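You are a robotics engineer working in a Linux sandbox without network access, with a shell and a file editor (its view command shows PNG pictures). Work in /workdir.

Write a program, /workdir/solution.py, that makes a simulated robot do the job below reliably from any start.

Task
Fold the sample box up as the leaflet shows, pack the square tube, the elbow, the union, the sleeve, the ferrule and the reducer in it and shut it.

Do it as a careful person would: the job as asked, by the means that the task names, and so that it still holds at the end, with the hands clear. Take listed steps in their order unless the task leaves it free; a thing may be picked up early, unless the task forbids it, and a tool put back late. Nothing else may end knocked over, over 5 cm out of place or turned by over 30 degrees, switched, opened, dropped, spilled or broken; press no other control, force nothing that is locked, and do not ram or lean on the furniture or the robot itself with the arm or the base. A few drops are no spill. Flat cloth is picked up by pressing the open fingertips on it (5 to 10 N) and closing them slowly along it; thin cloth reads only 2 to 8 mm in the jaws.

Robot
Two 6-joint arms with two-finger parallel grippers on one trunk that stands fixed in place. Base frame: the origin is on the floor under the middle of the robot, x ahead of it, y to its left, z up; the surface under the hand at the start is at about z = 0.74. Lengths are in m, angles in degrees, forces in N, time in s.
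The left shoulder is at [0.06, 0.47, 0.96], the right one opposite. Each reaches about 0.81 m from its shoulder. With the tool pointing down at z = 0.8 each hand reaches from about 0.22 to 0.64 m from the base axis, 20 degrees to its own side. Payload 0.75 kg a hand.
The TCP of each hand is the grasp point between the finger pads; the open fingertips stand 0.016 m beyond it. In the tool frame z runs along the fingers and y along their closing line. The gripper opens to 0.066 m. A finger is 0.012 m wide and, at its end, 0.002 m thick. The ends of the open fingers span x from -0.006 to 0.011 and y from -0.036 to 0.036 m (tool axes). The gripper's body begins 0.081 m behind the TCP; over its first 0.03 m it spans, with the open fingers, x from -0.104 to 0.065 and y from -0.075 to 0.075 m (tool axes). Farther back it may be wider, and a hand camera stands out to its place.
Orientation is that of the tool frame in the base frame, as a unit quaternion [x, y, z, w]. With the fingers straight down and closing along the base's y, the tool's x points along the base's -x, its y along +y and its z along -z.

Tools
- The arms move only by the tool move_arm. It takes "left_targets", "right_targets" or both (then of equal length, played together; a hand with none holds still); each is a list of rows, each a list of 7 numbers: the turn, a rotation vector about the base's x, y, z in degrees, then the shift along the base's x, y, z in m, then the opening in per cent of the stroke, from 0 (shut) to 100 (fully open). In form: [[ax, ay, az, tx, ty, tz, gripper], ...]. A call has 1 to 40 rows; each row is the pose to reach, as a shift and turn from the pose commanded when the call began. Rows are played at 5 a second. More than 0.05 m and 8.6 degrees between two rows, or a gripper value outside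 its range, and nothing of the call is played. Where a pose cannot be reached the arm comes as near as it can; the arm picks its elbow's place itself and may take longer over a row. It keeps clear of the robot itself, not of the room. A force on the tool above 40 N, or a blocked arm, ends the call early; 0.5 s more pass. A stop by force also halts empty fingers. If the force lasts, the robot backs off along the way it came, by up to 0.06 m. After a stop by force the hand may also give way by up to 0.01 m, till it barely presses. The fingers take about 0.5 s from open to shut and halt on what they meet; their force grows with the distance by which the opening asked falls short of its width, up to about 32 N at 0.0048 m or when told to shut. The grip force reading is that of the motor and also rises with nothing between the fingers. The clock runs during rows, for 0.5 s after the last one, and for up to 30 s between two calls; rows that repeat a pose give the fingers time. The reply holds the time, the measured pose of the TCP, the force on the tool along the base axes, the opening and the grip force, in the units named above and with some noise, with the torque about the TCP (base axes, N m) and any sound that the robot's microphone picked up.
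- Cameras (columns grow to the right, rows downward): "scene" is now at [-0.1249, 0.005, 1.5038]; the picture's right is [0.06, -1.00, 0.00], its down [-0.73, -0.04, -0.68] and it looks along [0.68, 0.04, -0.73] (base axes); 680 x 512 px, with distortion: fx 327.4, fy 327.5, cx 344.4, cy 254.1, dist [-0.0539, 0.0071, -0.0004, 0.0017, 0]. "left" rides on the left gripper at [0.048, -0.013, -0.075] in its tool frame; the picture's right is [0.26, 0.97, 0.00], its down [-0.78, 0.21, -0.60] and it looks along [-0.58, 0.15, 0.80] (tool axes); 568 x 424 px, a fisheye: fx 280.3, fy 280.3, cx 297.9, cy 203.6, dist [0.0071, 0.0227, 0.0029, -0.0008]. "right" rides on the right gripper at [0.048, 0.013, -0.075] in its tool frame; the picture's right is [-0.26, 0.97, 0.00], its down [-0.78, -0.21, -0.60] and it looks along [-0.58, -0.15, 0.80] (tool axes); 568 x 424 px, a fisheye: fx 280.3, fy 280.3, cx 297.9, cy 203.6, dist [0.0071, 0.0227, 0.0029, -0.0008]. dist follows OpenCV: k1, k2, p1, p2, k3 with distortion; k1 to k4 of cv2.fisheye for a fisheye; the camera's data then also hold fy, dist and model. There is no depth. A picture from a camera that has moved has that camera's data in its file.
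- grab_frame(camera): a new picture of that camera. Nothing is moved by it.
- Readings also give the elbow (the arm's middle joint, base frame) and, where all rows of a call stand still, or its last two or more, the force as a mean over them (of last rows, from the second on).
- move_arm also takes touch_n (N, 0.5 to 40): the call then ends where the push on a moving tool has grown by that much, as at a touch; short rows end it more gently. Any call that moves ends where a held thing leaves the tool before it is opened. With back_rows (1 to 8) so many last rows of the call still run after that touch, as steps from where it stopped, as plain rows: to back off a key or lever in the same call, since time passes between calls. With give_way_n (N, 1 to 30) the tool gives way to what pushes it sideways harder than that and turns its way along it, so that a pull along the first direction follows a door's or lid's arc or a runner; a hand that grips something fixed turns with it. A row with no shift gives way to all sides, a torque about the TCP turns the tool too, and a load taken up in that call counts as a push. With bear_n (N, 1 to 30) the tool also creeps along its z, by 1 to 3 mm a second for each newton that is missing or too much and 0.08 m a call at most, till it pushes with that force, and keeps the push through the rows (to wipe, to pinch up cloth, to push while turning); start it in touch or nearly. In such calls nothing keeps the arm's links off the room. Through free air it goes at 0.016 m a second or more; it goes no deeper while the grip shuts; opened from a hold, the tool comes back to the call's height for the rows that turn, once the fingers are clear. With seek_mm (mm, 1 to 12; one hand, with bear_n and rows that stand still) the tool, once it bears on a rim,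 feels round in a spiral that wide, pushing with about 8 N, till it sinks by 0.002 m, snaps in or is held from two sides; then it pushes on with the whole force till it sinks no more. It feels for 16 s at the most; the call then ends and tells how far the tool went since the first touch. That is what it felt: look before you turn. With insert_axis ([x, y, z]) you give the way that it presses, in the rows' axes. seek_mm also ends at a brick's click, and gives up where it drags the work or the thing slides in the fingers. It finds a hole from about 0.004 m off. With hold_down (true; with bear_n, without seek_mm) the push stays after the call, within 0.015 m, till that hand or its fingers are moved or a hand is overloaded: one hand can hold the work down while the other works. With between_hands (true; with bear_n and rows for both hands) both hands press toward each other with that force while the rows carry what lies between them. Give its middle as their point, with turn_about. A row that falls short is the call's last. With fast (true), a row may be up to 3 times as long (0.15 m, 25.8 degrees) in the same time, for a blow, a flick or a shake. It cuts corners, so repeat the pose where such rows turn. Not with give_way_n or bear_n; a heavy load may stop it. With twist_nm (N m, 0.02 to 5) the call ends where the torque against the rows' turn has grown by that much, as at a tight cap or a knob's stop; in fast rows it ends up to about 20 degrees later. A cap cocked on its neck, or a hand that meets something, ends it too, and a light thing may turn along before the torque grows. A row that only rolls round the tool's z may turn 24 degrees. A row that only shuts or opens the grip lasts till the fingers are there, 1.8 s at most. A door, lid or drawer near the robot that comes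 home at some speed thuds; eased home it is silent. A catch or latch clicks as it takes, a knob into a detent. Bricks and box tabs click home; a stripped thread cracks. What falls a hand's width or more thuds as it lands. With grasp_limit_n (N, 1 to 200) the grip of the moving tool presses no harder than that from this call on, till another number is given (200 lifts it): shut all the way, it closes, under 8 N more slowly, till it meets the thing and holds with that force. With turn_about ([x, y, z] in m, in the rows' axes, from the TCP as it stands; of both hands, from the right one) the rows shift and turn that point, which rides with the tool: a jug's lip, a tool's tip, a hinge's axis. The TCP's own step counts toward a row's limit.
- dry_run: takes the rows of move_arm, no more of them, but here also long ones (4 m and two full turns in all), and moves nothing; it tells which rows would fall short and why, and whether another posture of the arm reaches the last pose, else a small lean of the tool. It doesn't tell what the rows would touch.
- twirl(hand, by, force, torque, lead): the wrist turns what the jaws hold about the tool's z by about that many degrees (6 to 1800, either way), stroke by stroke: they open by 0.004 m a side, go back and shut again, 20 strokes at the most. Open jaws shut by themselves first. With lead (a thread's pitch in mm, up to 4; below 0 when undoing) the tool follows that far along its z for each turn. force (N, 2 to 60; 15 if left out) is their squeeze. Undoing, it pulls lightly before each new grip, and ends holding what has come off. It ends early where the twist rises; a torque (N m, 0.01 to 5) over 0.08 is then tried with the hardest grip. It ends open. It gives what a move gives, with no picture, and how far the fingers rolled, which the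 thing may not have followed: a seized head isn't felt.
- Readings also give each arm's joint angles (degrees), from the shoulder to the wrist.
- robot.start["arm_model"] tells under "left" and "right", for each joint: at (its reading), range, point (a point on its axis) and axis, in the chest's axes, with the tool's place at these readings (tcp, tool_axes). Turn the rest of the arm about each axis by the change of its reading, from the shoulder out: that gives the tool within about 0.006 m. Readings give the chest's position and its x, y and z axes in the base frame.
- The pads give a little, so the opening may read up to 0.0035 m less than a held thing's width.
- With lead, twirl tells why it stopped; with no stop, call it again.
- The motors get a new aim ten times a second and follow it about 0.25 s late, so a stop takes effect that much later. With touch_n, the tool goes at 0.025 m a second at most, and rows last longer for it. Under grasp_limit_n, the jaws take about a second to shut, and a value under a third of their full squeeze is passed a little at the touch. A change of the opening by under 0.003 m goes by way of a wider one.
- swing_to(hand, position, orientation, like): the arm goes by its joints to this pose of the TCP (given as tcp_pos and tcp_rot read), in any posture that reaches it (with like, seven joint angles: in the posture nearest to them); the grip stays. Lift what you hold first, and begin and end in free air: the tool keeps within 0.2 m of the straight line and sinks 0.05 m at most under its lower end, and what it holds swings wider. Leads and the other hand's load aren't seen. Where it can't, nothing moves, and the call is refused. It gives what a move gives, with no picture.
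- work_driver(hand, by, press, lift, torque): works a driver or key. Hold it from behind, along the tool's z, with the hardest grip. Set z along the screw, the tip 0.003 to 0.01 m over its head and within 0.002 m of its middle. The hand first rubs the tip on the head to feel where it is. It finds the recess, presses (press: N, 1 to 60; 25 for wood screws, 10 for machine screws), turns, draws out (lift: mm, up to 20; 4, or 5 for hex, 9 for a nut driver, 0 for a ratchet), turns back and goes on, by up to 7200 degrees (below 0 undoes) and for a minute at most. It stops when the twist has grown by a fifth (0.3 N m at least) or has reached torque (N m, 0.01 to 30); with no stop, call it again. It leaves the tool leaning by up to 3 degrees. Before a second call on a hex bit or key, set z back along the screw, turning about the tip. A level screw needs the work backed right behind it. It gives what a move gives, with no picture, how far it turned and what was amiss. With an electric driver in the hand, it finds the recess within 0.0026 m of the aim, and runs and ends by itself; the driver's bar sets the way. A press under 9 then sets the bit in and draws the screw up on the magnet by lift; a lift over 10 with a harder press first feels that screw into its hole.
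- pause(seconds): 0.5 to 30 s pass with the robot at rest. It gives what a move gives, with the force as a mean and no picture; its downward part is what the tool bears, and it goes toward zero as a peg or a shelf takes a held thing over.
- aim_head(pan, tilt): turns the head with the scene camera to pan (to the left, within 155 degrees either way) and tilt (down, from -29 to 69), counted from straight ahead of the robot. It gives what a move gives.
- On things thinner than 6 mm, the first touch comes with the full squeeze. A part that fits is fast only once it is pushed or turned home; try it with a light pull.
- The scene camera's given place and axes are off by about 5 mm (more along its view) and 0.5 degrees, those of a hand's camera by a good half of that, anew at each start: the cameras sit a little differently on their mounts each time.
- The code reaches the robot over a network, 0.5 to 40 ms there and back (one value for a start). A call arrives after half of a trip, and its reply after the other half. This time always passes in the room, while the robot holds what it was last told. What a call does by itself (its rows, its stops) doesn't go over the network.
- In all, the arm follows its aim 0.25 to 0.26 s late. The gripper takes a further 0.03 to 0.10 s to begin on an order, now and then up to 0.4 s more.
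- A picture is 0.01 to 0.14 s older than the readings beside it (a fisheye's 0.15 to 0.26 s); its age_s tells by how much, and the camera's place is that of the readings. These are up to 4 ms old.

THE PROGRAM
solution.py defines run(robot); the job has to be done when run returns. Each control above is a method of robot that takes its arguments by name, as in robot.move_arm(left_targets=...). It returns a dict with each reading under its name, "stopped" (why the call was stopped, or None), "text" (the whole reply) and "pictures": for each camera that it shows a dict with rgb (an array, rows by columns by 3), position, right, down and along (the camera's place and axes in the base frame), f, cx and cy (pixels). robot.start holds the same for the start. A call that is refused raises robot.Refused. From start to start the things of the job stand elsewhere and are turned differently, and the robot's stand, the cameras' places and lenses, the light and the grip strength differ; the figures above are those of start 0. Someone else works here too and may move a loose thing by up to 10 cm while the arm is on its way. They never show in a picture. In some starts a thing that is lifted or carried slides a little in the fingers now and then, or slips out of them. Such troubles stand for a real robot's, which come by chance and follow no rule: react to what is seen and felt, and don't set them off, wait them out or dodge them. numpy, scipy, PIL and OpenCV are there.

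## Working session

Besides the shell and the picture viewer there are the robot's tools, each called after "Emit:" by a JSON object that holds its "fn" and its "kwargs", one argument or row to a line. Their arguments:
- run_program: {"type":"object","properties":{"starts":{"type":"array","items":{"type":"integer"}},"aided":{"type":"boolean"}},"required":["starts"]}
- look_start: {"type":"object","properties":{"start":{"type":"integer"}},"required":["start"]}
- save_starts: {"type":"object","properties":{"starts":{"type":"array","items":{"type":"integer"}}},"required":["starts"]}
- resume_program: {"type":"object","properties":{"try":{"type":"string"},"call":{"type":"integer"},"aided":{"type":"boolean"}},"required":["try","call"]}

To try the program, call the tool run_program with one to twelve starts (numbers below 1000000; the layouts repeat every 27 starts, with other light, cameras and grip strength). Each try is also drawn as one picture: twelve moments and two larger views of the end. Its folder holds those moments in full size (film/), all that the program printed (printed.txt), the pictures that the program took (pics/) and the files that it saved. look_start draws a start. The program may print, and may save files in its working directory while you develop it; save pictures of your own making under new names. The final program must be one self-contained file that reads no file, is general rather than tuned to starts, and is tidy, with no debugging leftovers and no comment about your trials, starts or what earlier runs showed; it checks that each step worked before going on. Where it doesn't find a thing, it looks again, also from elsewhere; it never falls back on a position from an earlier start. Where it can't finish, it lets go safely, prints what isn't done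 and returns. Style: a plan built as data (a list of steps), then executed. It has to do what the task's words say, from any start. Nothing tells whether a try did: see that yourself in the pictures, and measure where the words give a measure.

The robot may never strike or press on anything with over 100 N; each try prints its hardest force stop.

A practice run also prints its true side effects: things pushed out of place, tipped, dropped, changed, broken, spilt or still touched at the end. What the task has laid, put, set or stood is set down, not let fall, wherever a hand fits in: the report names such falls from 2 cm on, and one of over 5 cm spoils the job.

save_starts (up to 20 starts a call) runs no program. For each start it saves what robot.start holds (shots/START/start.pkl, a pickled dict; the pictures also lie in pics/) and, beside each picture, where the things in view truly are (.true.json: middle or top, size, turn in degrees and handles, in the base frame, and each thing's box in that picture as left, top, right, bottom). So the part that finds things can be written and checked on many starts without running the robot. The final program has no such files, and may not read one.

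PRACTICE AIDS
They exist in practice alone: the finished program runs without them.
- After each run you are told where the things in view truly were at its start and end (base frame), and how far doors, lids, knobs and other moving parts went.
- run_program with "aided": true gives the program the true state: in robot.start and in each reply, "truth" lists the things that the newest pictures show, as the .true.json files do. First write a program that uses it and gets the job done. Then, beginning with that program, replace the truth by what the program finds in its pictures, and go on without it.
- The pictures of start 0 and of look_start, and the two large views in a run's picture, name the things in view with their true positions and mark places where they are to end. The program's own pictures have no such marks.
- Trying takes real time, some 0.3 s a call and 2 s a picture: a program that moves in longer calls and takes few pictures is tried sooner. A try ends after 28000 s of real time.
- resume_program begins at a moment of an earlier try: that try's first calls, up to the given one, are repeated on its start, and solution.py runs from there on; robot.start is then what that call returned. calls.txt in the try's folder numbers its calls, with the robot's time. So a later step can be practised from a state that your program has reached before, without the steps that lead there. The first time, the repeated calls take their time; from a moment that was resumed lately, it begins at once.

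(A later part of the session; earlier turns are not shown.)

```bash
cd /workdir && cat src/d_rig.py
```

```text
# ---------------------------------------------------------------- the robot

class Way:
    """A way point of one hand: tool pose, finger gap (None keeps it) and the force that it is to press with."""

    def __init__(self, pose, gap=None, push=(0, 0, 0)):
        self.pose, self.gap, self.push = pose, gap, np.array(push, float)


class Rig:
    """Moves the calibrated arms and takes pictures."""

    def __init__(self, robot):
        self.robot = robot
        self.arms = {side: Arm(robot.start, side) for side in ("left", "right")}
        self.scene_error, self.casts = np.eye(4), {}
        self.clicks, self.squeeze = 0, FULL_SQUEEZE

    def note(self, reply):
        for arm in self.arms.values():
            arm.read(reply)
        self.clicks += str(reply.get("heard")).count("click")
        return reply

    def look(self, camera):
        picture = Picture(self.robot.grab_frame(camera=camera)["pictures"][camera])
        dark = picture.light < np.percentile(picture.light, 90) - 0.95
        dark &= picture.warmth < np.median(picture.warmth[dark]) + 0.3
        if camera == "scene":
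            picture.pose = self.scene_error @ picture.pose
        else:
            arm = self.arms[camera]
            picture.pose, picture.q = arm.pose @ arm.mount, arm.q
        if camera not in self.casts:
            self.casts[camera] = picture.table_cast()
        picture.cast = self.casts[camera]
        picture.hidden = cv2.dilate(cv2.morphologyEx(dark.astype(np.float32), cv2.MORPH_OPEN, np.ones((4, 4))), np.ones((5, 5)))
        return picture

    def command(self, arm, order, q):
        """Commands a pose outright, and tells whether the move ran to its end."""
        reply = self.note(self.robot.swing_to(hand=arm.side, position=order[:3, 3].tolist(),
                                              orientation=Rotation.from_matrix(order[:3, :3]).as_quat().tolist(),
                                              like=np.degrees(np.insert(q, 2, 0)).tolist()))
        arm.order, arm.lost = order, False
        return not reply["stopped"]

    def halt(self, reason):
        """Rows only tell changes, and a stop leaves it unknown what they start from: both arms are lost till they swing."""
        for arm in self.arms.values():
            arm.order, arm.goal, arm.aim, arm.push, arm.lost = arm.reading.copy(), arm.pose, arm.q, np.zeros(3), True
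        raise Trouble(reason)

    def swing(self, arm, q):
        arm.way = np.sign(q - arm.q)
        if not self.command(arm, arm.chain(q)[0], q):
            self.halt("a swing was stopped")
        arm.goal, arm.aim, arm.push = arm.pose, arm.q, np.zeros(3)

    def trace(self, arm, ways, speed, after=None):
        """Rows (joint readings, gap, push) along straight lines through the way points, from here or after a row."""
        rows, q = [], after[0] if after else arm.q
        last = Way(arm.true_pose(q), *after[1:]) if after else Way(arm.goal, arm.opening, arm.push)
        for way in ways:
            way = Way(way.pose, last.gap if way.gap is None else way.gap, way.push)
            distance, angle = apart(last.pose, way.pose)
            count = int(max(distance / (0.2 * speed), angle / min(6.0, 80 * speed), abs(way.gap - last.gap) / 0.025) + 0.999) or 1
            for share in np.arange(1, count + 1) / count:
                q, error = arm.solve(blend(last.pose, way.pose, share), q)
                if error > 0.002:
                    raise Trouble(f"the {arm.side} hand cannot reach {way.pose[:3, 3].round(3)}")
                rows.append((q, last.gap + share * (way.gap - last.gap), last.push + share * (way.push - last.push)))
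            last = way
        return rows

    def other(self, arm):
        return self.arms["left" if arm.side == "right" else "right"]

    def room(self, arm, rows):
        """How near the hand comes to the other one along these rows."""
        other = self.other(arm)
        return min(hand_distance(apply(arm.true_pose(q), hand_points(gap)), other.goal, other.opening) for q, gap, _ in rows)

    def play(self, tracks, rest=1):
        """Plays rows for one or both arms together; the shorter track waits at its end."""
        if len(tracks) == 1 and any(not arm.lost and self.room(arm, rows[1:] or rows) <= 0 for arm, rows in tracks.items()):
            raise Trouble("the hands would meet")
        length = max(len(rows) for rows in tracks.values()) + rest
        orders = [{arm: (arm.order, arm.opening) for arm in self.arms.values()} for _ in range(length)]
        for arm, rows in tracks.items():
            rows = rows + rows[-1:] * (length - len(rows))
            for order, pose, row in zip(orders, arm.orders([row[0] for row in rows], [row[2] for row in rows]), rows):
                order[arm] = (pose, row[1])
        while orders:
            orders = orders[self.send(orders):]
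        for arm, rows in tracks.items():
            arm.goal, arm.push = arm.true_pose(rows[-1][0]), rows[-1][2]

    def send(self, orders):
        """Makes one call of as many orders as fit into it, and tells how many of them are done."""
        steps, last = [], {arm: arm.order for arm in self.arms.values()}
        for index, order in enumerate(orders):
            spans = [apart(last[arm], pose) for arm, (pose, _) in order.items()]
            count = int(max(max(distance / 0.048, angle / 8.3) for distance, angle in spans)) + 1
            steps += [(index + part // count, {arm: (blend(last[arm], pose, part / count), gap) for arm, (pose, gap) in order.items()})
                      for part in range(1, count + 1)]
            last = {arm: pose for arm, (pose, _) in order.items()}
        steps = steps[:40]
        reply = self.note(self.robot.move_arm(grasp_limit_n=self.squeeze, **{arm.side + "_targets": [
            [*np.degrees(rotvec(step[arm][0][:3, :3] @ arm.order[:3, :3].T)).tolist(),
             *(step[arm][0][:3, 3] - arm.order[:3, 3]).tolist(), float(np.clip(step[arm][1] / STROKE, 0, 1) * 100)]
            for _, step in steps] for arm in last}))
        stop, row = str(reply["stopped"]), re.search(r"row (\d+)", str(reply["stopped"]))
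        done, step = steps[min(int(row[1]), len(steps)) - 1 if row else -1]
        for arm in last:
            arm.order, arm.opening = step[arm]
        if (reply["stopped"] or "out of reach" in reply["text"]) and not ("left the tool" in stop and self.take_up()):
            self.halt(stop if reply["stopped"] else "a pose was out of reach")
        return done

    def take_up(self):
        """Commands the poses again at which a harmless stop came, and tells whether the robot took them."""
        arms = sorted(self.arms.values(), key=lambda arm: -np.linalg.norm(arm.push))
        try:
            return any(all(self.command(arm, arm.order, arm.q) for arm in arms) for _ in range(4))
        except self.robot.Refused:
            return False

    def move(self, arm, ways, speed=0.06, rest=1):
        self.play({arm: self.trace(arm, ways, speed)}, rest)

    def steer(self, arm, ways, speed=0.04, most=7.0):
        """Takes way points one call at a time, each time pushing harder against what held the hand off the last one."""
        extra = np.zeros(3)
        for way in ways:
            self.move(arm, [Way(way.pose, way.gap, way.push + extra)], speed)
            reach = arm.jacobian(arm.q)[1][:3]
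            extra += 0.7 * np.linalg.solve(reach / STIFFNESS @ reach.T, (arm.goal - arm.pose)[:3, 3])
            extra *= min(1, most / np.linalg.norm(extra))

    def glide(self, arm, q, gap=None, first=None):
        """Rows that take the joints straight to a posture."""
        gap, first = arm.opening if gap is None else gap, arm.q if first is None else first
        count = int(max(np.abs(q - first).max() / 0.16, apart(arm.true_pose(first), arm.true_pose(q))[0] / 0.03)) + 1
        return [(first + (q - first) * share, gap, np.zeros(3)) for share in np.arange(1, count + 1) / count]

    def posture(self, arm, pose, near=None):
        found, near = arm.postures(pose), arm.q if near is None else near
        if not found:
            raise Trouble(f"the {arm.side} hand cannot reach {pose[:3, 3].round(3)}")
        return min(found, key=lambda q: np.abs(q - near)[3:].sum() + 0.5 * abs(q[3]))
```

```bash
cd /workdir && sed -n 1,300p src/g_job.py
```

```text
# ---------------------------------------------------------------- hand poses

def springs_to(angle):
    """Where a crease comes to rest that was folded this far."""
    return 0.6 * max(angle - 15, 0)


def jaws(arm, place, closing, tilt=0.0, lean=0.0):
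    """Tool axes with the jaws closing along a level direction, the hand tilted out that way and leant toward its arm."""
    ahead = np.cross(Z, closing)
    ahead = ahead * np.sign(ahead @ (place - arm.shoulder))
    return rot(np.cross(Z, closing) * np.radians(tilt)) @ leaning(bearing(ahead), lean)


def least_lean(arm, place):
    """How far the hand has to lean to reach a place on the table with some room to spare."""
    return np.degrees(np.arcsin(np.clip((np.linalg.norm((place - arm.shoulder)[:2]) - 0.55) / 0.2, 0, 1)))


def fingertip_at(point, axes, side, gap, facing=Z):
    """The tool pose that puts one fingertip, the one toward side (None for both), on a point of a surface."""
    finger = 0 if side is None else np.sign(axes[:, 1] @ side)
    corner = TIP + X * 0.005 * np.clip(-8 * axes[:, 0] @ facing, -1, 1) + Y * finger * gap / 2
    return frame(point - axes @ corner, axes)


def raised(pose, height):
    return frame(Z * height) @ pose


class Arc:
    """Way points for the finger that turns a panel of some width about its crease, from lying flat toward out.

    The hand tilts out by the three tilts as the panel passes 10, 45 and 80 degrees. It pushes at radius from the crease.
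    """

    def __init__(self, arm, hinge, out, width, lean=0.0, tilts=(6, 14, 14), radius=None):
        self.arm, self.hinge, self.out, self.width, self.lean, self.tilts = arm, hinge, out, width, lean, tilts
        self.radius, self.tip = radius or width - 0.013, None

    def way(self, degrees, radius=None, turning=0.0, down=0.0, press=0.0):
        """The forces are square to the panel, downward and along the panel."""
        along = self.out * np.cos(np.radians(degrees)) + Z * np.sin(np.radians(degrees))
        behind = self.out * np.sin(np.radians(degrees)) - Z * np.cos(np.radians(degrees))
        axes = jaws(self.arm, self.hinge, self.out, np.interp(degrees, (10, 45, 80), self.tilts), np.interp(degrees, (30, 100), (0, self.lean)))
        gap = np.interp(degrees, (95, 135), (STROKE, 0.025))
        point = self.hinge + along * (radius or self.radius) + behind * CARD / 2
        return Way(fingertip_at(point, axes, self.out, gap), gap, -behind * turning - Z * down - along * press)

    def rock(self, degrees, off, press=0.0, down=0.0, nip=0.0):
        """Puts one fingertip on the panel's edge and the other on the card inside the crease, both off outward by off.

        Below 0 degrees the first one is on the table and the second is still in the air.
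        """
        angle = np.radians(degrees)
        outer = self.width * (self.out * np.cos(angle) + Z * max(np.sin(angle), 0)) - Z * CARD / 2
        across = outer - self.out * (self.width - STROKE) - Z * (CARD / 2 + self.width * max(-np.sin(angle), 0))
        axes = jaws(self.arm, self.hinge, self.out, -np.degrees(np.arctan2(across[2], across @ self.out)))
        gap = min(np.linalg.norm(across), STROKE)
        self.tip = self.hinge + outer + self.out * off
        return Way(fingertip_at(self.tip, axes, self.out, gap, axes[:, 2]), gap - nip, -self.out * press - Z * down)

    def miss(self):
        """How far the outer fingertip is from where the last rocking way point puts it."""
        pose = self.arm.pose
        return apply(pose, TIP + Y * np.sign(pose[:3, 1] @ self.out) * self.arm.gap / 2) - self.tip


# ---------------------------------------------------------------- the job

FAR, NEAR, FRONT, BACK = 1, -1, -1, 1


class Job:
    """The folding and packing. Places on the box are given as u (away from the robot), v (toward the lid) and height."""

    def __init__(self, robot):
        self.rig = Rig(robot)
        self.box = self.table = self.flip = self.front = self.rear = None

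    def at(self, u, v, z=0.0):
        return apply(self.box.pose, (self.flip * u, v, z))

    def toward(self, u, v, z=0.0):
        return self.box.pose[:3, :3] @ (self.flip * u, v, z)

    def named(self, panel, u):
        return panel if panel in PANELS else panel + "-+"[self.flip * u > 0]

    def park(self):
        """Takes both hands out of the head camera's view of the table."""
        self.rig.play({arm: self.route(arm, frame((0.3, 0.46 * arm.sign, 1.05), leaning(0, 0)), STROKE, 0.24)
                       for arm in self.rig.arms.values()}, rest=2)

    def calibrate(self):
        """Finds the flat blank and uses it as the pattern by which arms and cameras are calibrated."""
        rig = self.rig
        for arm in rig.arms.values():
            rig.swing(arm, rig.posture(arm, frame((0.3, 0.46 * arm.sign, 1.05), leaning(0, 0))))
        rig.note(rig.robot.aim_head(pan=0, tilt=55))
        rig.scene_error = np.eye(4)
        pose = find_box(rig.look("scene"), Box(frame((0.4, 0, TABLE + CARD / 2))), range(0, 360, 3))
        if pose is None:
            raise Trouble("the flat box was not found")
        pictures = {side: [] for side in rig.arms}
        for x, y, z, yaw, lean, roll in VIEWS:
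            rig.play({arm: rig.glide(arm, rig.posture(arm, frame((x, y * arm.sign + pose[1, 3] / 2, z),
                                                                 leaning(yaw * arm.sign, lean, roll * arm.sign))))
                      for arm in rig.arms.values()}, rest=2)
            for side in rig.arms:
                pictures[side].append(rig.look(side))
        self.park()
        scene = rig.look("scene")
        again = find_box(scene, Box(pose), range(-9, 10, 3))
        if again is None or apart(pose, again)[0] > 0.008 or apart(pose, again)[1] > 4:
            raise Trouble("the flat box was moved")
        pose, counts = fit_arms(rig.arms, pictures, pose)
        seen, _, share = fit_view(scene, Box(pose), (6, 4, 3, 2, 2))
        if min(counts.values()) < 4 or share < 0.6:
            raise Trouble("the arms could not be calibrated")
        rig.scene_error, self.box = pose @ inverse(seen), Box(pose)
        scene.pose = rig.scene_error @ scene.pose
        self.table = find_table(scene)
        self.flip = 1 if pose[1, 1] > 0 else -1
        self.front, self.rear = (rig.arms[side] for side in ("right", "left")[::self.flip])

    def lifted(self, arm, pose, gap, height):
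        """A tool pose raised till the hand is this high over the table and clear of the box, and leant if it is too far then."""
        hand, tops = apply(pose, hand_skin(gap)), self.box.surface() if self.box else np.zeros((1, 3))
        over = tops[:, 2] + 0.018 - hand[:, 2:] - 2 * np.maximum(cdist(hand[:, :2], tops[:, :2]) - 0.015, 0)
        pose = raised(pose, max(over.max(), TABLE + height - hand[:, 2].min(), 0))
        for _ in range(20):
            if np.linalg.norm(pose[:3, 3] - 0.2 * pose[:3, 2] - arm.shoulder) > 0.585:
                pose = turn(np.cross(pose[:3, 3] - arm.shoulder, Z), 2, pose[:3, 3]) @ pose
        return pose

    def route(self, arm, pose, gap, height, via=()):
        """Rows that go up, across and down to a pose, with the fingertips at least this high over the table on the way."""
        rig = self.rig

        def lifted(pose, gap):
            return self.lifted(arm, pose, gap, height)

        if arm.lost:
            rig.move(arm, [Way(raised(lifted(arm.goal, arm.opening), 0.02))], 0.1)
            rig.swing(arm, arm.q)
        first, last, routes = lifted(arm.goal, arm.opening), lifted(pose, gap), []
        for aside in (0, 0.05, 0.1):
            shift = frame(Y * arm.sign * aside)
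            rows = rig.trace(arm, [Way(first)] + [Way(shift @ first)] * bool(aside), 0.12)
            for stop in [*via, shift @ last]:
                across = rig.glide(arm, rig.posture(arm, lifted(stop, gap), rows[-1][0]), gap, rows[-1][0])
                rows += [(arm.solve(lifted(arm.true_pose(q), gap), q)[0], *rest) for q, *rest in across]
            routes.append(rows + rig.trace(arm, [Way(last)] * bool(aside) + [Way(pose, gap)], 0.12, rows[-1]))
            if rig.room(arm, routes[-1]) > min(0.02, rig.room(arm, [routes[-1][0], routes[-1][-1]]) - 0.003):
                return routes[-1]
        return max(routes, key=lambda rows: rig.room(arm, rows))

    def travel(self, arm, pose, gap, height=0.09, via=()):
        """Takes a hand to a pose. The other one makes room first, unless it holds the work."""
        rig, other = self.rig, self.rig.other(arm)
        for _ in range(3):
            if not other.push.any() and rig.room(arm, [(rig.posture(arm, at), gap, 0) for at in (pose, self.lifted(arm, pose, gap, height))]) < 0.04:
                rig.play({other: self.route(other, frame(Y * other.sign * 0.08) @ other.goal, other.opening, height)}, rest=0)
        rig.play({arm: self.route(arm, pose, gap, height, via)})

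    def stand_by(self, *arms, height=0.09):
        """Takes hands back to where their cameras overlook the box."""
        tracks = {}
        for arm in arms:
            other = self.rig.other(arm)
            v = -0.16 if arm is self.front else 0.2
            if other.push.any() and arm is self.rear:
                v = max(v, apply(inverse(self.box.pose), other.goal[:3, 3])[1] + 0.17)
            place = self.at(-0.05, v, 0.15)
            pose = frame(place, leaning(bearing(self.at(0, 0) - place) - 15 * arm.sign, 5))
            tracks[arm] = self.route(arm, self.lifted(arm, pose, STROKE, height), STROKE, height)
        self.rig.play(tracks, rest=2)
        for arm in arms:
            arm.lost = apart(arm.pose, arm.goal)[0] > 0.012

    def track(self, folds=(), spans=(24, 16, 10, 6, 3, 2)):
        """Measures the box with all cameras, and looks for it all over the table if it isn't where it was."""
        pictures, folds = [self.rig.look(camera) for camera in ("scene", "left", "right")], dict(folds)
        box, share = fit_creases(pictures, self.box, folds, spans)
        pose = find_box(pictures[0], box, range(-60, 61, 3)) if share < 0.7 else None
        if pose is not None:
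            box, share = max((box, share), fit_creases(pictures, Box(pose, self.box.angles), folds, spans), key=lambda fit: fit[1])
        if share < 0.5:
            raise Trouble("the box does not look as it should")
        self.box = box

    def release(self):
        """Ends all pressing and pinching."""
        self.rig.squeeze = FULL_SQUEEZE
        for arm in self.rig.arms.values():
            if arm.push.any() or arm.opening < max(arm.gap - 0.002, 0.02):
                self.rig.move(arm, [Way(arm.goal), Way(arm.goal, np.clip(arm.gap + 0.012, 0.025, STROKE))], rest=2)

    def press(self, arm, u, v, gap=STROKE, lean=35, force=14):
        """Holds the card down with both fingertips."""
        place = self.at(u, v, CARD / 2)
        pose = fingertip_at(place, jaws(arm, place, self.toward(1, 0), 0, lean), None, gap)
        self.travel(arm, raised(pose, 0.012), gap)
        self.rig.move(arm, [Way(pose), Way(pose, push=-Z * force)], 0.03)

    def shove(self, target, height):
        """Presses on the card with both shut hands and carries it toward a pose."""
        def touch(arm, spot, pose):
            place = apply(pose, spot)
            return fingertip_at(place, leaning(bearing(place - arm.shoulder), max(least_lean(arm, place), 10)), None, 0)

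        def awkward(arm, spot):
            places = [apply(pose, spot) for pose in (self.box.pose, target)]
            return (sum(max(least_lean(arm, place) - 20, 0) / 100 + 8 * max(0.32 - place[0], 0) for place in places)
                    + abs(spot[0]) - abs(spot[1]))

        rig, flat = self.rig, self.box.angles["top"] < 20
        spots = {arm: min((np.array([u, v, CARD / 2]) for u in np.linspace(-1, 1, 5) * (0.065 if flat else 0.03) for v in along),
                          key=lambda spot: awkward(arm, spot))
                 for arm, along in ((self.front, (-0.11, -0.15) if flat else (-0.02,)), (self.rear, (0.11, 0.17) if flat else (0.21,)))}
        distance, angle = apart(self.box.pose, target)
        count = int(max(distance / 0.01, angle / 2.5)) + 1
        rig.play({arm: self.route(arm, raised(touch(arm, spot, self.box.pose), 0.008), 0, height) for arm, spot in spots.items()})
        rig.play({arm: rig.trace(arm, [Way(touch(arm, spot, self.box.pose), push=-Z * 5)], 0.025) for arm, spot in spots.items()})
        tracks = {}
        for arm, spot in spots.items():
            drag = 2.5 * unit(apply(target, spot) - apply(self.box.pose, spot)) - Z * 5
            ways = [Way(touch(arm, spot, blend(self.box.pose, target, step / count)), push=drag) for step in range(count + 1)]
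            end = ways[-1].pose
            tracks[arm] = rig.trace(arm, ways + [ways[-1], Way(end, push=-Z * 5), Way(end), Way(raised(end, 0.03))], 0.1)
        rig.play(tracks)
        self.box.pose = blend(self.box.pose, target, 0.85)

    def square(self, x, y, inset=0.0):
        """The pose of a box that lies square, at x or as far in from the table's edge as inset, and y toward its front."""
        return frame((max(x, self.table[0, 0] + inset), y * self.front.sign, TABLE + CARD / 2)) @ turn(Z, 90 - 90 * self.flip)

    def slide(self, x, y, inset=0.0, v=0.0):
        """Slides the box into place. It has to be truest at v."""
        target, overshoot = self.square(x, y, inset), 1.15
        for attempt in range(10):
            distance, angle = apart(self.box.pose, target)
            if abs(self.at(0, v)[0] - target[0, 3]) < 0.007 and distance < 0.014 and angle < 3.5:
                return self.stand_by(self.front, self.rear) if attempt else None
            overshoot += 0.5 * (distance < 0.007)
            self.shove(blend(self.box.pose, target, min(overshoot, 0.09 / distance, 18 / angle)), 0.01 if attempt else 0.09)
            self.track(spans=(40, 28, 18, 10, 6, 3, 2))
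        raise Trouble("the box could not be slid into place")

    def feel(self, arc, ways, direction):
        """Moves in touch with the work, and corrects the arc's place in one direction by how far the finger is held off."""
        self.rig.move(arc.arm, ways, 0.03, rest=2)
        change = direction @ arc.miss()
        arc.hinge = arc.hinge + direction * change
        return change

    def meet_edge(self, arc, down):
        """Draws a finger over the table toward a flat panel, and tells whether its edge stops it."""
        for _ in range(2):
            self.feel(arc, [arc.rock(-6, 0.01, down=down + 1)], Z)
        self.feel(arc, [arc.rock(-6, 0, down + 2.5, down)], arc.out)
        return any(self.feel(arc, [arc.rock(-6, 0, down + 1.5, down)], arc.out) > -0.0035 for _ in range(2))

    def pry_edge(self, arc, last):
        """Rocks the hand over onto its other finger, pinches, and tells whether the edge comes along up to an angle."""
        self.feel(arc, [arc.rock(a, 0, 3.5, 12) for a in (-6, 0, 6)], Z)
        self.rig.squeeze = 10
        for a in np.linspace(6, last, round(last / 9)):
            self.feel(arc, [arc.rock(a, 0, 4, 13, 0.011)] * (1 + (a == 6)), Z)
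            if arc.miss() @ arc.out < -0.007:
                return False
        return True

    def lift_edge(self, arc):
        """Bends a flat panel up till its edge stays off the table. A finger that rides over the edge bears down harder next."""
        rig, arm, first, down = self.rig, arc.arm, arc.hinge, 3
        self.travel(arm, raised(arc.rock(-6, 0.01).pose, 0.008), STROKE)
        for _ in range(6):
            before, met = arc.hinge, self.meet_edge(arc, down)
            felt, held = arc.hinge, met and self.pry_edge(arc, 25)
            if not met:
                arc.hinge, down = before + 0.003 * arc.out, min(down + 2, 8)
            elif not held:
                arc.hinge = felt
            rig.move(arm, [Way(arm.goal), Way(raised(arm.goal, 0.004), STROKE), Way(raised(arc.rock(8, 0.01).pose, 0.006)),
                           Way(raised(arc.rock(-6, 0.01).pose, 0.005))], 0.06, rest=0)
            rig.squeeze = FULL_SQUEEZE
            if held:
                return
            if np.linalg.norm(arc.hinge - first) > 0.02:
                break
        raise Trouble("an edge could not be lifted off the table")

    def push_over(self, arc, now, angle, force, seconds):
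        """Folds a raised panel from the angle that it has now so far over, and for so long, that it springs back to the one it needs."""
        first = np.clip(now - 25, 1, 50)
        if apart(arc.arm.goal, arc.way(first).pose)[0] > 0.07:
```

```bash
cd /workdir && sed -n 300,560p src/g_job.py
```

```text
        if apart(arc.arm.goal, arc.way(first).pose)[0] > 0.07:
            self.travel(arc.arm, arc.way(first, arc.width + 0.01).pose, STROKE)
        under = arc.width - 0.012 * np.tan(np.radians(arc.tilts[0]))
        ways = [arc.way(first, arc.width + 0.01)]
        ways += [arc.way(first + more, under - less, press=3 * (now < 25)) for more, less in ((0, 0), (14, 0.001), (29, 0.005))]
        ways += [arc.way(a, turning=2) for a in np.linspace(first + 46, angle, 10)]
        self.rig.move(arc.arm, ways + [arc.way(angle, down=force)], 0.035, rest=2 + round(5 * seconds))
        self.rig.move(arc.arm, [arc.way(a) for a in np.linspace(angle, springs_to(angle) - 20, 6)], 0.06)

    def fold_over(self, arc, now, angle, force=0.0, seconds=0.0):
        if now < 8:
            self.lift_edge(arc)
        self.push_over(arc, now, angle, force, seconds)
        self.stand_by(arc.arm)
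        self.stand_by(self.rig.other(arc.arm))

    def fold_side(self, u):
        self.press(self.rear, -0.02 * u, 0.027, 0.045, 45)
        arc = Arc(self.front, self.at(0.101 * u, -0.055), self.toward(u, 0), 0.0543, 25)
        self.fold_over(arc, self.box.angles[self.named("side", u)], 166, 13, 2.0 if u == FAR else 1.6)

    def hold_side(self, arm, u, v):
        """Pinches a side wall from above and holds it just short of upright."""
        place = self.at(0.1035 * u, v, 0.034)
        pose = fingertip_at(place, jaws(arm, place, self.toward(u, 0), 4, 38), None, 0)
        self.travel(arm, pose, 0.034)
        self.rig.move(arm, [Way(pose, 0.008), Way(pose, 0), Way(pose, 0, -Z * 2)], rest=3)

    def fold_ear(self, u, v):
        """Sweeps an ear round with one finger and creases it against its side wall between both."""
        arm, other = (self.front, self.rear) if v < 0 else (self.rear, self.front)
        name = self.named("front ear" if v < 0 else "back ear", u)
        self.hold_side(other, u, 0.055 if v < 0 else -0.036)
        tilt = np.clip(least_lean(arm, self.at(0.135 * u, 0.1 * v)) - 10, 0, 10)
        axes, height, wall = jaws(arm, self.at(0, 0), self.toward(1, 0), -tilt, 27), 0.027, 0.103

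        def way(degrees):
            cos, sin = np.cos(np.radians(degrees)), np.sin(np.radians(degrees))
            clear = np.interp(degrees, (0, 90, 130), (0.014, 0.004, 0.002))
            across = wall - 0.034 * sin + clear * cos
            gap = max(wall + 0.01 - across, 0.006)
            return Way(fingertip_at(self.at(u * across, v * (0.0722 + 0.034 * cos + clear * sin), height), axes, self.toward(-u, 0), gap), gap)

        first = min(self.box.angles[name], 60) - 22
        self.travel(arm, way(first).pose, way(first).gap)
        squeeze = fingertip_at(self.at(u * (wall + CARD / 2), v * 0.044, height), axes, self.toward(u, 0), 0.008)
        self.rig.move(arm, [way(a) for a in np.linspace(first, 150, 11)[1:]] + [Way(squeeze, 0.008)], 0.05, rest=3)
        self.rig.move(arm, [way(a) for a in (150, 125, 100, 75)], 0.06)
        self.release()
        self.stand_by(arm, other)

    def slanted_finger(self, u, v, z, tilt, push=(0, 0, 0)):
        """The way point that puts the front hand's lower fingertip on a place, with the hand tilted toward the robot."""
        tip, near = self.at(u, v, z), self.toward(-1, 0)
        return Way(fingertip_at(tip, jaws(self.front, tip, near, tilt), near, STROKE), STROKE, push)

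    def under_inner(self, crease, radius, degrees, force=0.0):
        """The way point at which the inner wall's near edge rests on the slanted finger, at radius from a crease."""
        cos, sin = np.cos(np.radians(degrees)), np.sin(np.radians(degrees))
        return self.slanted_finger(-0.084, crease - radius * cos - 0.01, max(radius * sin - 0.012, 0.002), 50, force * self.toward(0.4, sin, cos))

    def open_front(self):
        """Tips the box so that a finger gets under its front from the side, and bends that up till it stays off the table."""
        rig, front, rear = self.rig, self.front, self.rear
        self.hold_side(rear, NEAR, 0.03)
        hold = rear.goal
        self.travel(front, self.slanted_finger(-0.104, -0.21, 0.003, 38).pose, STROKE)
        rig.move(rear, [Way(raised(hold, 0.024))], rest=2)
        rig.move(front, [self.slanted_finger(-0.104, -0.165, 0.003, 38), self.under_inner(-0.0746, 0.08, 0)], 0.05)
        rig.move(rear, [Way(hold, 0, -Z * 4)])
        rig.move(front, [self.under_inner(-0.0746, 0.08, a, 1) for a in (15, 28, 41)], 0.04, rest=2)
        rig.move(front, [self.under_inner(-0.0746, 0.08, a) for a in (25, 0)] + [self.under_inner(-0.2, 0, 0)])
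        self.release()
        self.stand_by(front, rear)
        self.track({"front": 14})
        if self.box.angles["front"] < 9:
            raise Trouble("the front stays on the table")

    def start_inner(self):
        """Bends the inner wall up with the front wall held flat. Pushed close to its two creases, it gives at the outer one."""
        rig, front, rear = self.rig, self.front, self.rear
        if self.box.angles["front"] < 10:
            self.open_front()
        clear, place = self.under_inner(-0.2, 0, 0), self.at(-0.003, -0.106, CARD / 2)
        pin = fingertip_at(place, jaws(rear, place, self.toward(1, 0), 0, 45), None, 0)
        self.travel(front, clear.pose, STROKE)
        rig.move(front, [self.under_inner(-0.1288, 0.026, 0)], 0.04)
        self.travel(rear, raised(pin, 0.014), 0)
        rig.play({rear: rig.trace(rear, [Way(raised(pin, 0.007)), Way(pin, 0, self.toward(-1.5, 0, -9)), Way(pin, 0, self.toward(-1.5, 0, -14))], 0.02),
                  front: rig.trace(front, [self.under_inner(-0.1288, 0.026, 0, force) for force in (0, 0, 1, 2, 3)], 0.02)})
        rig.move(front, [self.under_inner(-0.1288, 0.026, a, 3) for a in range(40, 116, 15)], 0.035, rest=2)
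        rig.move(front, [self.under_inner(-0.1288, 0.026, a) for a in (90, 60, 30)] + [clear])
        self.release()
        self.stand_by(front, rear)

    def crease_inner(self):
        self.press(self.rear, 0, 0.045, 0.02, 42)
        self.fold_over(Arc(self.front, self.at(0, -0.131), self.toward(0, -1), 0.054), 45, 170, 3)

    def roll_front(self):
        """Stands the front wall up with one finger, while the other rolls the inner wall over the ears."""
        self.press(self.rear, 0, 0.045, 0.02, 42, 15)
        self.track()
        self.rig.clicks = 0
        arm, out, u, now = self.front, self.toward(0, -1), 0.012, self.box.angles["front"]
        arc = Arc(arm, self.at(u, -0.0746), out, 0.055, tilts=(35, 35, 45))

        def grip(degrees):
            corner = self.at(u, -0.0746 - 0.0542 * np.cos(np.radians(degrees)), 0.0542 * np.sin(np.radians(degrees)))
            axes = jaws(arm, corner, out, -degrees / 6)
            return fingertip_at(corner - 0.03 * axes[:, 2], axes, None, 0)

        def span(outer, inner, inward, down=0.0):
            """Puts the fingertips on two places, each given as distance inside the wall's crease and height."""
            across = np.subtract(inner, outer)
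            axes, gap = jaws(arm, arc.hinge, out, np.degrees(np.arctan2(across[1], across[0]))), np.linalg.norm(across)
            return Way(fingertip_at(self.at(u, outer[0] - 0.0746, outer[1]), axes, out, gap), gap, -out * inward - Z * down)

        if now < 13:
            self.travel(arm, grip(0), 0.04)
            self.rig.move(arm, [Way(grip(0), 0.008), Way(grip(0), 0)], rest=3)
            self.rig.move(arm, [Way(grip(a), 0, Z * 2) for a in (15, 30, 45)] + [Way(grip(25), 0)], 0.04)
            self.rig.move(arm, [Way(arm.goal, STROKE), arc.way(4, 0.07)], 0.05)
        else:
            self.travel(arm, arc.way(max(now - 25, 4), 0.07).pose, STROKE)
        ways = [arc.way(a, 0.042, 2 * (a > 10)) for a in (6, 20, 35, 50, 65) if a > now - 25]
        ways += [span(outer, np.add(outer, STROKE * 0.707), 2) for outer in ((-0.006, 0.042), (-0.002, 0.042))]
        self.rig.move(arm, ways, 0.035)
        self.rig.move(arm, [span((-0.002, 0.042), (0.028, 0.072), 2)], rest=3)
        ways = []
        for share in np.linspace(0, 1, 8):
            down, radius = np.radians(-10 + 95 * share), 0.03 + 0.005 * share
            ways.append(span((-0.002 + 0.001 * share, max(0.041 - 0.028 * share, 0.02)),
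                             (0.002 + 0.003 * share + radius * np.cos(down), 0.055 - radius * np.sin(down)), 2 - 2 * share, 2 * np.cos(down)))
        self.rig.steer(arm, ways)
        self.seat_tabs(u)
        self.stand_by(arm, self.rear)

    def seat_tabs(self, u):
        """Squeezes the double wall and rocks the jaws, till the inner wall's tabs click into their slots.

        Rocking outward lifts tabs that drag on the floor, rocking inward draws them down.
        """
        rig, arm, out = self.rig, self.front, self.toward(0, -1)

        def pinch(tilt, width, gap):
            place = self.at(u, -0.0754 + width / 2, 0.014)
            return Way(fingertip_at(place, jaws(arm, place, out, tilt), None, 0), gap)

        width = arm.gap
        for _ in range(7):
            if rig.clicks >= 2:
                break
            first, last = (-6, 10) if width > 0.009 else (4, -9)
            rig.move(arm, [pinch(first, width, width + 0.005)])
            rig.move(arm, [pinch(first, width, 0)], rest=2)
            rig.move(arm, [pinch(last, 0.006, 0)], 0.04)
            width = arm.gap
            rig.move(arm, [pinch(last, width, width + 0.005)])
        rig.move(arm, [pinch(3, width, 0.04)])

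    def fold_wing(self, u):
        self.press(self.front, -0.018 * u, 0.156, 0.045, 45)
        arc = Arc(self.rear, self.at(0.0975 * u, 0.238), self.toward(u, 0), 0.0465, 25)
        self.fold_over(arc, self.box.angles[self.named("wing", u)], 174, 5)

    def fold_flap(self):
        self.press(self.front, 0, 0.165, 0.02, 45)
        self.fold_over(Arc(self.rear, self.at(0, 0.2705), self.toward(0, 1), 0.0465, 0, (6, 14, 32)), self.box.angles["flap"], 112)

    def on_lid(self, panel, distance, back, lid, flap=0.0):
        """A point on the outside of the lid or its flap, and the way that it faces, with their creases at these angles."""
        pose = self.box.changed({"back": back, "lid": lid, "flap": flap}).frames()[panel]
        return apply(pose, PANELS[panel][1] + Y * distance - Z * CARD / 2), -pose[:3, 2]

    def rear_finger(self, point, tilt, gap, push=(0, 0, 0)):
        """The way point that puts the rear hand's leading finger on a point, with the other one behind and below it."""
        return Way(fingertip_at(point, jaws(self.rear, point, self.toward(0, 1), tilt), self.toward(0, -1), gap), gap, push)

    def under_lid(self, degrees):
        """The way point from which the rear hand holds the lid's end up at this angle, on the back of its finger."""
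        tilt = np.interp(degrees, (30, 75), (35, 45))
        slope = np.radians(max(degrees, 113 - tilt))
        end = self.on_lid("lid", 0.142, min(degrees, 90), max(degrees - 90, 0))[0]
        return self.rear_finger(end - 0.022 * self.toward(0, np.cos(slope), np.sin(slope)), tilt, 0)

    def swing_lid(self, last):
        """Gets the rear hand under the lid's end and pushes it up to an angle."""
        first = np.clip(self.box.angles["back"] + self.box.angles["lid"] - 10, 11, last)
        self.travel(self.rear, frame(self.toward(0, 0.045)) @ self.under_lid(first).pose, 0)
        self.rig.move(self.rear, [self.under_lid(a) for a in np.linspace(first, last, 14)], 0.09)

    def lift_lid(self):
        """Carries the flat lid off the table by its flap."""
        def pinch(back, tilt, gap, pull=0.0):
            point = self.on_lid("flap", 0.024, back, back / 6, 90 - tilt - back * 7 / 6)[0]
            return Way(fingertip_at(point, jaws(self.rear, point, self.toward(0, 1), tilt), None, 0), gap, pull * unit(point - self.at(0, 0.0746)))

        self.travel(self.rear, pinch(0, 22, 0).pose, STROKE)
        self.rig.move(self.rear, [pinch(0, 22, 0.008), pinch(0, 22, 0)], rest=3)
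        self.rig.move(self.rear, [pinch(a, 22 - a / 2, 0, 2) for a in np.linspace(0, 60, 8)], 0.06)
        self.rig.move(self.rear, [pinch(a, 22 - a, 0) for a in np.linspace(50, 20, 4)] + [pinch(20, 2, STROKE)], 0.08)
        self.box.angles |= {"back": 35, "lid": 0}
        self.stand_by(self.rear)
        self.box.angles["back"] = 0
        self.track({"back": 19, "lid": 0})

    def lid_is_up(self):
        """Tells whether there is room for a finger under the lid's end."""
        return self.box.corners()["flap"][0, 2] > TABLE + 0.035

    def raise_back(self):
        """Stands the back wall up, while the front hand holds the tray by its front wall."""
        place = self.at(0.03, -0.0724, 0.024)
        hold = fingertip_at(place, jaws(self.front, place, self.toward(0, -1), 4), None, 0)
        self.travel(self.front, hold, 0.04)
        self.rig.move(self.front, [Way(hold, 0.012), Way(hold, 0), Way(hold, 0, -Z * 2)], rest=3)
        if not self.lid_is_up():
            self.lift_lid()
        if not self.lid_is_up():
            raise Trouble("the lid stays on the table")
        self.swing_lid(112)
        self.rig.move(self.rear, [self.under_lid(a) for a in np.linspace(112, 28, 8)] + [Way(frame(self.toward(0, 0.045)) @ self.under_lid(28).pose)], 0.12)
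        self.box.angles |= {"back": 32, "lid": 6}
        self.release()
        self.stand_by(self.front, self.rear)

    def shut_lid(self):
        """The rear hand brings the lid down and backs the box; the front one first stops it and then bends the flap in."""
        rig, front, rear, flap = self.rig, self.front, self.rear, self.box.angles["flap"]

        def span(lid, distance=0.055, back=0.0, down=0.0):
            point = self.on_lid("lid", distance, 90, lid)[0]
            across = (self.at(0, 0.076) - point) @ self.toward(0, 1)
            return self.rear_finger(point, np.degrees(np.arccos(np.clip(across / 0.062, 0.707, 1))), 0.062, self.toward(0, -back, -down))

        def both_tips(point, facing, off=0.0, force=0.0):
            return Way(fingertip_at(point + facing * off, jaws(front, point, self.toward(1, 0), 0, 45), None, 0.05, facing), 0.05, -facing * force)

        def bend(lid, degrees, distance, off=0.0, force=0.0):
            return both_tips(*self.on_lid("flap", distance, 90, lid, degrees), off, force)

        wall = self.at(0, -0.0754, 0.035), self.toward(0, -1)
        self.travel(front, both_tips(*wall, 0.035).pose, 0.05)
        rig.move(front, [both_tips(*wall, 0.001)], 0.05)
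        self.swing_lid(100)
        rig.move(rear, [span(a, s) for a, s in ((18, 0.11), (26, 0.085), (34, 0.06), (42, 0.055), (50, 0.055), (56, 0.055))], 0.06)
        rig.move(front, [both_tips(*wall, 0.06), Way(frame(self.toward(0, -0.03)) @ bend(56, flap, 0.036, 0.025).pose), bend(56, flap, 0.036, 0.012)], 0.1)
        rig.play({front: rig.trace(front, [bend(56, a, 0.036, force=2) for a in np.linspace(flap, 120, 7)], 0.05),
                  rear: rig.trace(rear, [span(56), span(56, back=1), span(56, back=2)], 0.05)})
        rig.play({front: rig.trace(front, [bend(a, 120, r, force=2) for a, r in zip(np.linspace(58, 78, 8), np.linspace(0.036, 0.014, 8))], 0.08),
                  rear: rig.trace(rear, [span(a, back=2, down=2) for a in np.linspace(58, 78, 8)], 0.08)})
        rig.move(front, [Way(frame(self.toward(0, -0.03, 0.005)) @ front.goal), Way(frame(self.toward(0, -0.03, 0.04)) @ front.goal),
                         both_tips(*self.on_lid("lid", 0.125, 90, 78), 0.015)], 0.08)
        rig.play({front: rig.trace(front, [both_tips(*self.on_lid("lid", 0.125, 90, a), force=f) for a, f in ((78, 0), (84, 2), (90, 3), (90, 3.5))], 0.04),
                  rear: rig.trace(rear, [span(a) for a in (78, 78, 78, 84, 90)], 0.04)}, rest=3)
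        rig.play({arm: rig.trace(arm, [Way(arm.goal), Way(frame(self.toward(0, 0.008 * (arm is rear), 0.03)) @ arm.goal)], 0.03) for arm in (front, rear)})
        self.stand_by(front, rear)
```

```bash
cd /workdir && cat src/h_pack.py; cat exp/full.py; ls runs | tail -5
```

```text
# ---------------------------------------------------------------- moving the parts

# Where each part fits into the tray with room for the fingers: x and y from its middle, and the turn.
SLOTS = {"square tube": (-0.047, 0.02, 42), "elbow": (0.01, 0.015, 51), "union": (0.058, 0.019, 0),
         "sleeve": (0.01, -0.028, -86), "ferrule": (0.058, -0.03, 90), "reducer": (-0.046, -0.033, 90)}
CARRY = 0.085


def spread(xs, ys, yaws):
    """Poses on the table at every combination of x, y and turn."""
    poses = np.array([turn(Z, yaw) for yaw in yaws])[None, None].repeat(len(xs), 0).repeat(len(ys), 1)
    poses[..., 0, 3], poses[..., 1, 3], poses[..., 2, 3] = np.array(xs)[:, None, None], np.array(ys)[:, None], TABLE
    return poses.reshape(-1, 4, 4)


def strain(arm, tools):
    """What speaks against these tool poses: a turned wrist, a stretched or cramped arm, the robot's own base."""
    wrist = tools[:, :3, 3] - 0.2 * tools[:, :3, 2] - arm.shoulder
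    roll = np.abs(wrap(bearing(-tools[:, :2, 0].T) - bearing(wrist.T)))
    reach = np.linalg.norm(wrist[:, :2], axis=1) + 3.3 * np.minimum(wrist[:, 2], 0) ** 2
    nearest = (tools[:, 0, :3] @ hand_blocks(STROKE).reshape(-1, 3).T).min(1) + tools[:, 0, 3]
    return roll / 180 + 500 * np.maximum(reach - 0.572, 0) + 100 * ((roll > 160) | (reach > 0.596) | (reach < 0.17) | (nearest < 0.195))


class Packer(Job):
    """Finds the parts and moves them, out of the way or into the box."""

    def __init__(self, robot):
        super().__init__(robot)
        self.parts, self.packed, self.missed, self.held = {}, {}, [], None

    def survey(self):
        """Finds the parts that are not packed yet with the head camera. For those that it misses, the hands look from above."""
        def search(camera):
            return [(score + 0.1 * (name in self.parts and apart(pose, self.parts[name])[0] < 0.02)
                     - 0.25 * sum(other == name and apart(pose, at)[0] < 0.02 for other, at in self.missed), pose, name)
                    for score, pose, name in search_table(self.rig.look(camera), KINDS.keys() - self.packed.keys(), self.table)]

        self.park()
        sights = search("scene")
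        for x, y in ((self.box.pose[0, 3], 0), (0.4, 0.4), (0.58, 0.35), (0.52, 0.12)):
            for arm in self.rig.arms.values():
                if len(best_sights(sights, self.packed)) < len(KINDS):
                    self.overlook(arm, np.array([x, y * arm.sign or self.box.pose[1, 3], TABLE]))
                    sights += search(arm.side)
        found = best_sights(sights, self.packed)
        self.parts |= found
        if len(found) < len(KINDS):
            raise Trouble("not found: " + ", ".join(name for name in KINDS if name not in found))

    def overlook(self, arm, place):
        """Takes a hand high over a place, where its camera looks down on it."""
        pose = frame(place + Z * 0.13, leaning(bearing(place - arm.shoulder), max(least_lean(arm, place), 15)))
        self.travel(arm, self.lifted(arm, pose, STROKE, 0.09), STROKE)
        self.rig.move(arm, [Way(arm.goal)])

    def in_box(self, name):
        return (np.abs(apply(inverse(self.box.pose), self.parts[name][:3, 3])[:2]) < (0.088, 0.062)).all()

    def in_the_way(self, points):
        """Which sets of points lie where the hands work, or where the flat box passes on its way there."""
        first = self.square(0.38, 0.1)
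        passed = [corners + 0.01 * Z for share in np.linspace(0, 1, 12)
                  for corners in Box(blend(self.box.pose, first, share), self.box.angles).corners().values()]
        x, y = points[..., 0], points[..., 1] * self.front.sign
        return ((x < 0.61) & (y > -0.36) & (y < 0.32)).any(-1) | (Ground(passed).room(points * (1, 1, 0) + Z * TABLE) < 0.025)

    def clear(self):
        """Sets those parts aside that are in the way of the folding, the ones that lie farthest out first."""
        for name in sorted(KINDS, key=lambda name: -abs(self.parts[name][1, 3])):
            if self.in_the_way(apply(self.parts[name], KINDS[name].points)):
                self.set_aside(name)

    def plan_move(self, name, places, costs, holds):
        """The cheapest way to move a part to one of some places: the arm, its grip, the part's turn in it and the place."""
        kind, pose = KINDS[name], self.parts[name]
        ground = Ground([piece for other, at in self.parts.items() if other != name for piece in KINDS[other].pieces(at)]
                        + list(self.box.corners().values()))

        def judge(arm, poses, hold, points, wanted):
            cost = strain(arm, poses @ hold)
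            near = poses[cost < 100]
            room = ground.room(points @ near[:, :3, :3].transpose(0, 2, 1) + near[:, None, :3, 3])
            cost[cost < 100] += 1000 * np.maximum(wanted - room, 0) + 15 * (room == 0)
            return cost

        best = (100, None)
        for (lean, tilt), grip, arm in product(holds, kind.grips, self.rig.arms.values()):
            hold = grip.pose @ fingertip_at(Z * kind.height, rot(X * np.radians(tilt)) @ leaning(0, lean), None, 0)
            turns = list(product(range(0, 360, kind.period or 15), grip.skews if len(holds) > 3 else (0,)))
            picks = np.array([pose @ turn(Z, sum(turned)) for turned in turns])
            taking = (judge(arm, picks, hold, apply(hold, hand_skin(kind.opening(0.02))), 0.006)
                      + np.abs(turns)[:, 1] / 4 + lean / 4 + abs(tilt) + grip.cost)
            if lean in grip.leans and taking.min() + costs.min() < best[0]:
                leaving = costs + judge(arm, places, hold, np.vstack([kind.points[::2], apply(hold, hand_skin(kind.opening(0.008)))]), 0.005)
                if taking.min() + leaving.min() < best[0]:
                    best = (taking.min() + leaving.min(), (arm, hold, turns[taking.argmin()], places[leaving.argmin()]))
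        return best[1]

    def sight(self, arm, name, distance, least=SURE):
        """Measures a part with the camera of the hand that is over it. Tells how far it lies from where it was thought to."""
        kind, before = KINDS[name], self.parts[name]
        score, pose = refine_part(self.rig.look(arm.side), kind, before, distance)
        if score + 0.15 * (apart(before, pose)[0] < 0.01) < least:
            self.missed.append((name, before))
            raise Trouble(f"the {name} is not where it should be")
        change = bearing((inverse(before) @ pose)[:3, 0])
        change = (change + kind.period / 2) % kind.period - kind.period / 2 if kind.period else 0
        self.parts[name] = frame(pose[:3, 3], (before @ turn(Z, change))[:3, :3])
        return apart(before, self.parts[name])

    def move_part(self, name, places, costs, holds):
        """Takes a close look at a part, grips it and sets it down in the best of some places. Tells whether it can."""
        rig, kind = self.rig, KINDS[name]
        for _ in range(3):
            move = self.plan_move(name, places, costs, holds)
            if move is None:
                return False
            arm, hold, turned, place = move
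            self.travel(arm, raised(self.parts[name] @ turn(Z, sum(turned)) @ hold @ frame(-Z * 0.04), 0.025), STROKE, 0.06)
            distance, angle = self.sight(arm, name, 0.05)
            if distance < 0.012 and angle < 15:
                break
        grip, gap = self.parts[name] @ turn(Z, sum(turned)) @ hold, STROKE if turned[1] else kind.opening(0.02)
        rig.move(arm, [Way(raised(grip, 0.035), gap), Way(grip, gap)], 0.05)
        self.held = name, arm, grip
        rig.move(arm, [Way(grip, kind.width + 0.004), Way(grip, 0)], rest=3)
        self.check_hold()
        above = raised(place @ hold, CARRY - 0.01)
        self.travel(arm, above, 0, CARRY, self.round_lid(arm, grip, above))
        self.check_hold()
        self.set_down(place @ hold)
        self.parts[name] = place
        self.sight(arm, name, 0.02, 0.45)
        return True

    def check_hold(self):
        name, arm, _ = self.held
        if arm.gap < 0.008:
            self.held = None
            raise Trouble(f"the {name} is not in the fingers")

    def set_down(self, pose):
        name, arm, _ = self.held
        self.rig.move(arm, [Way(raised(pose, 0.001))], 0.06, rest=2)
        self.rig.move(arm, [Way(arm.goal, min(max(arm.gap, KINDS[name].width) + 0.008, STROKE))], rest=3)
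        self.held = None
        self.rig.move(arm, [Way(raised(pose, CARRY - 0.01))], 0.08, rest=2)

    def let_go(self):
        """Puts a part that is in the fingers back where it was taken, and frees both hands from the box."""
        if self.held and self.held[1].gap > 0.008:
            _, arm, grip = self.held
            self.travel(arm, raised(grip, 0.05), 0, CARRY)
            self.set_down(grip)
        self.held = None
        self.release()

    def round_lid(self, arm, first, last):
        """Stops that lead a loaded hand round the far side of the raised lid."""
        if self.box.angles["back"] < 12 or apply(inverse(self.box.pose), first[:3, 3])[1] < 0.1 or apply(inverse(self.box.pose), last[:3, 3])[1] > 0.1:
            return []
        stops = [self.at(0.19, 0.3, CARRY), self.at(0.18, 0.1, CARRY)]
        return [frame(stop) @ turn(Z, bearing(stop - arm.shoulder) - bearing(last[:3, 3] - arm.shoulder)) @ frame(axes=last[:3, :3]) for stop in stops]

    def set_aside(self, name):
        """Moves a part to a free place beside the box, within easy reach."""
        near, (low, high) = self.parts[name][:3, 3], self.table[:, 1]
        places = spread(np.arange(max(0.3, self.table[0, 0] + 0.06), 0.6, 0.02), np.arange(low + 0.055, high - 0.055, 0.02), range(0, 360, 30))
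        places = places[(np.abs(places[:, 1, 3]) < 0.56) & (places[:, 1, 3] * near[1] > 0)]
        places = places[~self.in_the_way(1.2 * KINDS[name].points[::4] @ places[:, :3, :3].transpose(0, 2, 1) + places[:, None, :3, 3])]
        others = np.array([pose[:3, 3] for other, pose in self.parts.items() if other != name])
        costs = 200 * np.maximum(0.1 - cdist(places[:, :3, 3], others).min(1), 0) + 5 * np.linalg.norm(places[:, :3, 3] - near, axis=1)
        if not len(places) or not self.move_part(name, places, costs, [(lean, tilt) for tilt in (0, -8, 8) for lean in LEANS]):
            raise Trouble(f"the {name} cannot be set aside")

    def pack(self, name):
        """Sets a part into the tray, as near to its slot as there is room. One that lies too far off is fetched nearer first."""
        x, y, yaw = SLOTS[name]
        steps = np.arange(-40, 41) * 0.004
        places = spread(x + steps[np.abs(x + steps) < 0.072], y + steps[np.abs(y + steps) < 0.045], yaw + np.arange(0, 360, 15))
        outline = KINDS[name].points[:, :2] @ places[:, :2, :2].transpose(0, 2, 1) + places[:, None, :2, 3]
        places = places[(np.abs(outline) < (0.087, 0.057)).all((1, 2))]
        costs = (400 * np.hypot(places[:, 0, 3] - x, places[:, 1, 3] - y)
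                 + np.abs(wrap((bearing(places[:, :2, 0].T) - yaw) * (1 if name == "elbow" else 2))) / 40)
        places = frame(self.box.pose[:3, 3] - Z * (TABLE - CARD / 2)) @ turn(Z, bearing(self.toward(1, 0))) @ places
        for _ in range(2):
            if self.in_box(name) or self.move_part(name, places, costs, [(lean, 0) for lean in LEANS[:3]]):
                self.packed[name] = self.parts[name]
                return
            self.set_aside(name)
        raise Trouble(f"the {name} cannot be set into the box")
def run(robot):
    spy=Spy(robot); job=Packer(spy); watch(job.rig)
    MUTE.update('l r Rbe Lbe Rfe Lfe Rside Lside'.split())
    go(job,tries=TRIES)
    carry_out(job, Step("let go", Packer.let_go))
    carry_out(job, Step("take the hands away", Job.park))
095_start1026
095_start1027
095_start1028
095_start1029
095_start1030
```

```bash
cd /workdir && ls runs/095_start1026 runs/095_start1026/film && cat runs/095_start1026/printed.txt && tail -90 runs/095_start1026/calls.txt | cut -c1-260
```

```text
runs/095_start1026:
calls.txt
film
film.png
pics
printed.txt
solution.py

runs/095_start1026/film:
00_0s.png
01_35s.png
02_72s.png
03_97s.png
04_131s.png
05_166s.png
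06_228s.png
07_303s.png
08_377s.png
09_406s.png
10_449s.png
11_489s.png
fold the far back ear in: stopped in row 22 (left hand): the held thing left the tool; the commanded pose is now the measured one
fold the far back ear in: it found no way there; nothing moved
bend the inner wall up: the left hand cannot reach [ 0.413 -0.136  0.759]
bend the inner wall up: the left hand cannot reach [ 0.427 -0.136  0.773]
bend the inner wall up: the left hand cannot reach [ 0.441 -0.138  0.773]
bend the inner wall up: the left hand cannot reach [ 0.451 -0.138  0.773]
Not done: bend the inner wall up; crease the inner wall; roll the front wall over the ears; stand the far wing up; stand the near wing up; crease the lid's flap; stand the back wall up; find the parts again; pack the square tube; pack the elbow; pack the union; pack the sleeve; pack the ferrule; pack the reducer; shut the lid
178 303.3 s grab_frame
179 303.4 s grab_frame
180 309.0 s move_arm
181 310.2 s move_arm
182 313.1 s move_arm
183 313.2 s grab_frame
184 313.2 s grab_frame
185 313.3 s grab_frame
186 316.8 s move_arm
187 320.0 s move_arm
188 322.3 s move_arm
189 325.5 s move_arm
190 330.5 s move_arm
191 332.5 s move_arm
192 334.0 s move_arm
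193 337.5 s move_arm
194 337.5 s grab_frame
195 337.6 s grab_frame
196 337.6 s grab_frame
197 341.6 s move_arm
198 343.8 s move_arm
199 346.4 s move_arm
200 351.2 s move_arm
201 353.1 s move_arm
202 354.7 s move_arm
203 357.9 s move_arm
204 357.9 s grab_frame
205 358.0 s grab_frame
206 358.0 s grab_frame
207 362.2 s move_arm
208 364.2 s move_arm
209 367.4 s move_arm
210 372.2 s move_arm
211 373.8 s move_arm
212 375.4 s move_arm
213 376.9 s move_arm
214 377.7 s swing_to
215 379.5 s move_arm
216 380.6 s move_arm
217 381.4 s swing_to
218 385.4 s move_arm
219 385.4 s grab_frame
220 385.4 s grab_frame
221 385.5 s grab_frame
222 389.6 s move_arm
223 391.9 s move_arm
224 394.5 s move_arm
225 399.3 s move_arm
226 401.3 s move_arm
227 402.8 s move_arm
228 406.1 s move_arm
229 406.1 s grab_frame
230 406.2 s grab_frame
231 406.2 s grab_frame
232 410.2 s move_arm
233 412.4 s move_arm
234 415.9 s move_arm
235 417.2 s move_arm
236 419.6 s move_arm
237 420.7 s move_arm
238 423.1 s move_arm
239 425.4 s move_arm
240 426.9 s move_arm
241 431.2 s move_arm
242 431.3 s grab_frame
243 431.3 s grab_frame
244 431.4 s grab_frame
245 436.2 s move_arm
246 438.1 s move_arm
247 442.2 s move_arm
248 443.7 s move_arm
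249 449.3 s move_arm
250 449.3 s grab_frame
251 449.4 s grab_frame
252 449.4 s grab_frame
253 454.8 s move_arm
254 456.7 s move_arm
255 461.1 s move_arm
256 461.1 s grab_frame
257 461.1 s grab_frame
258 461.2 s grab_frame
259 467.1 s move_arm
260 469.0 s move_arm
261 473.4 s move_arm
262 473.4 s grab_frame
263 473.5 s grab_frame
264 473.5 s grab_frame
265 479.2 s move_arm
266 481.2 s move_arm
267 488.6 s move_arm
```

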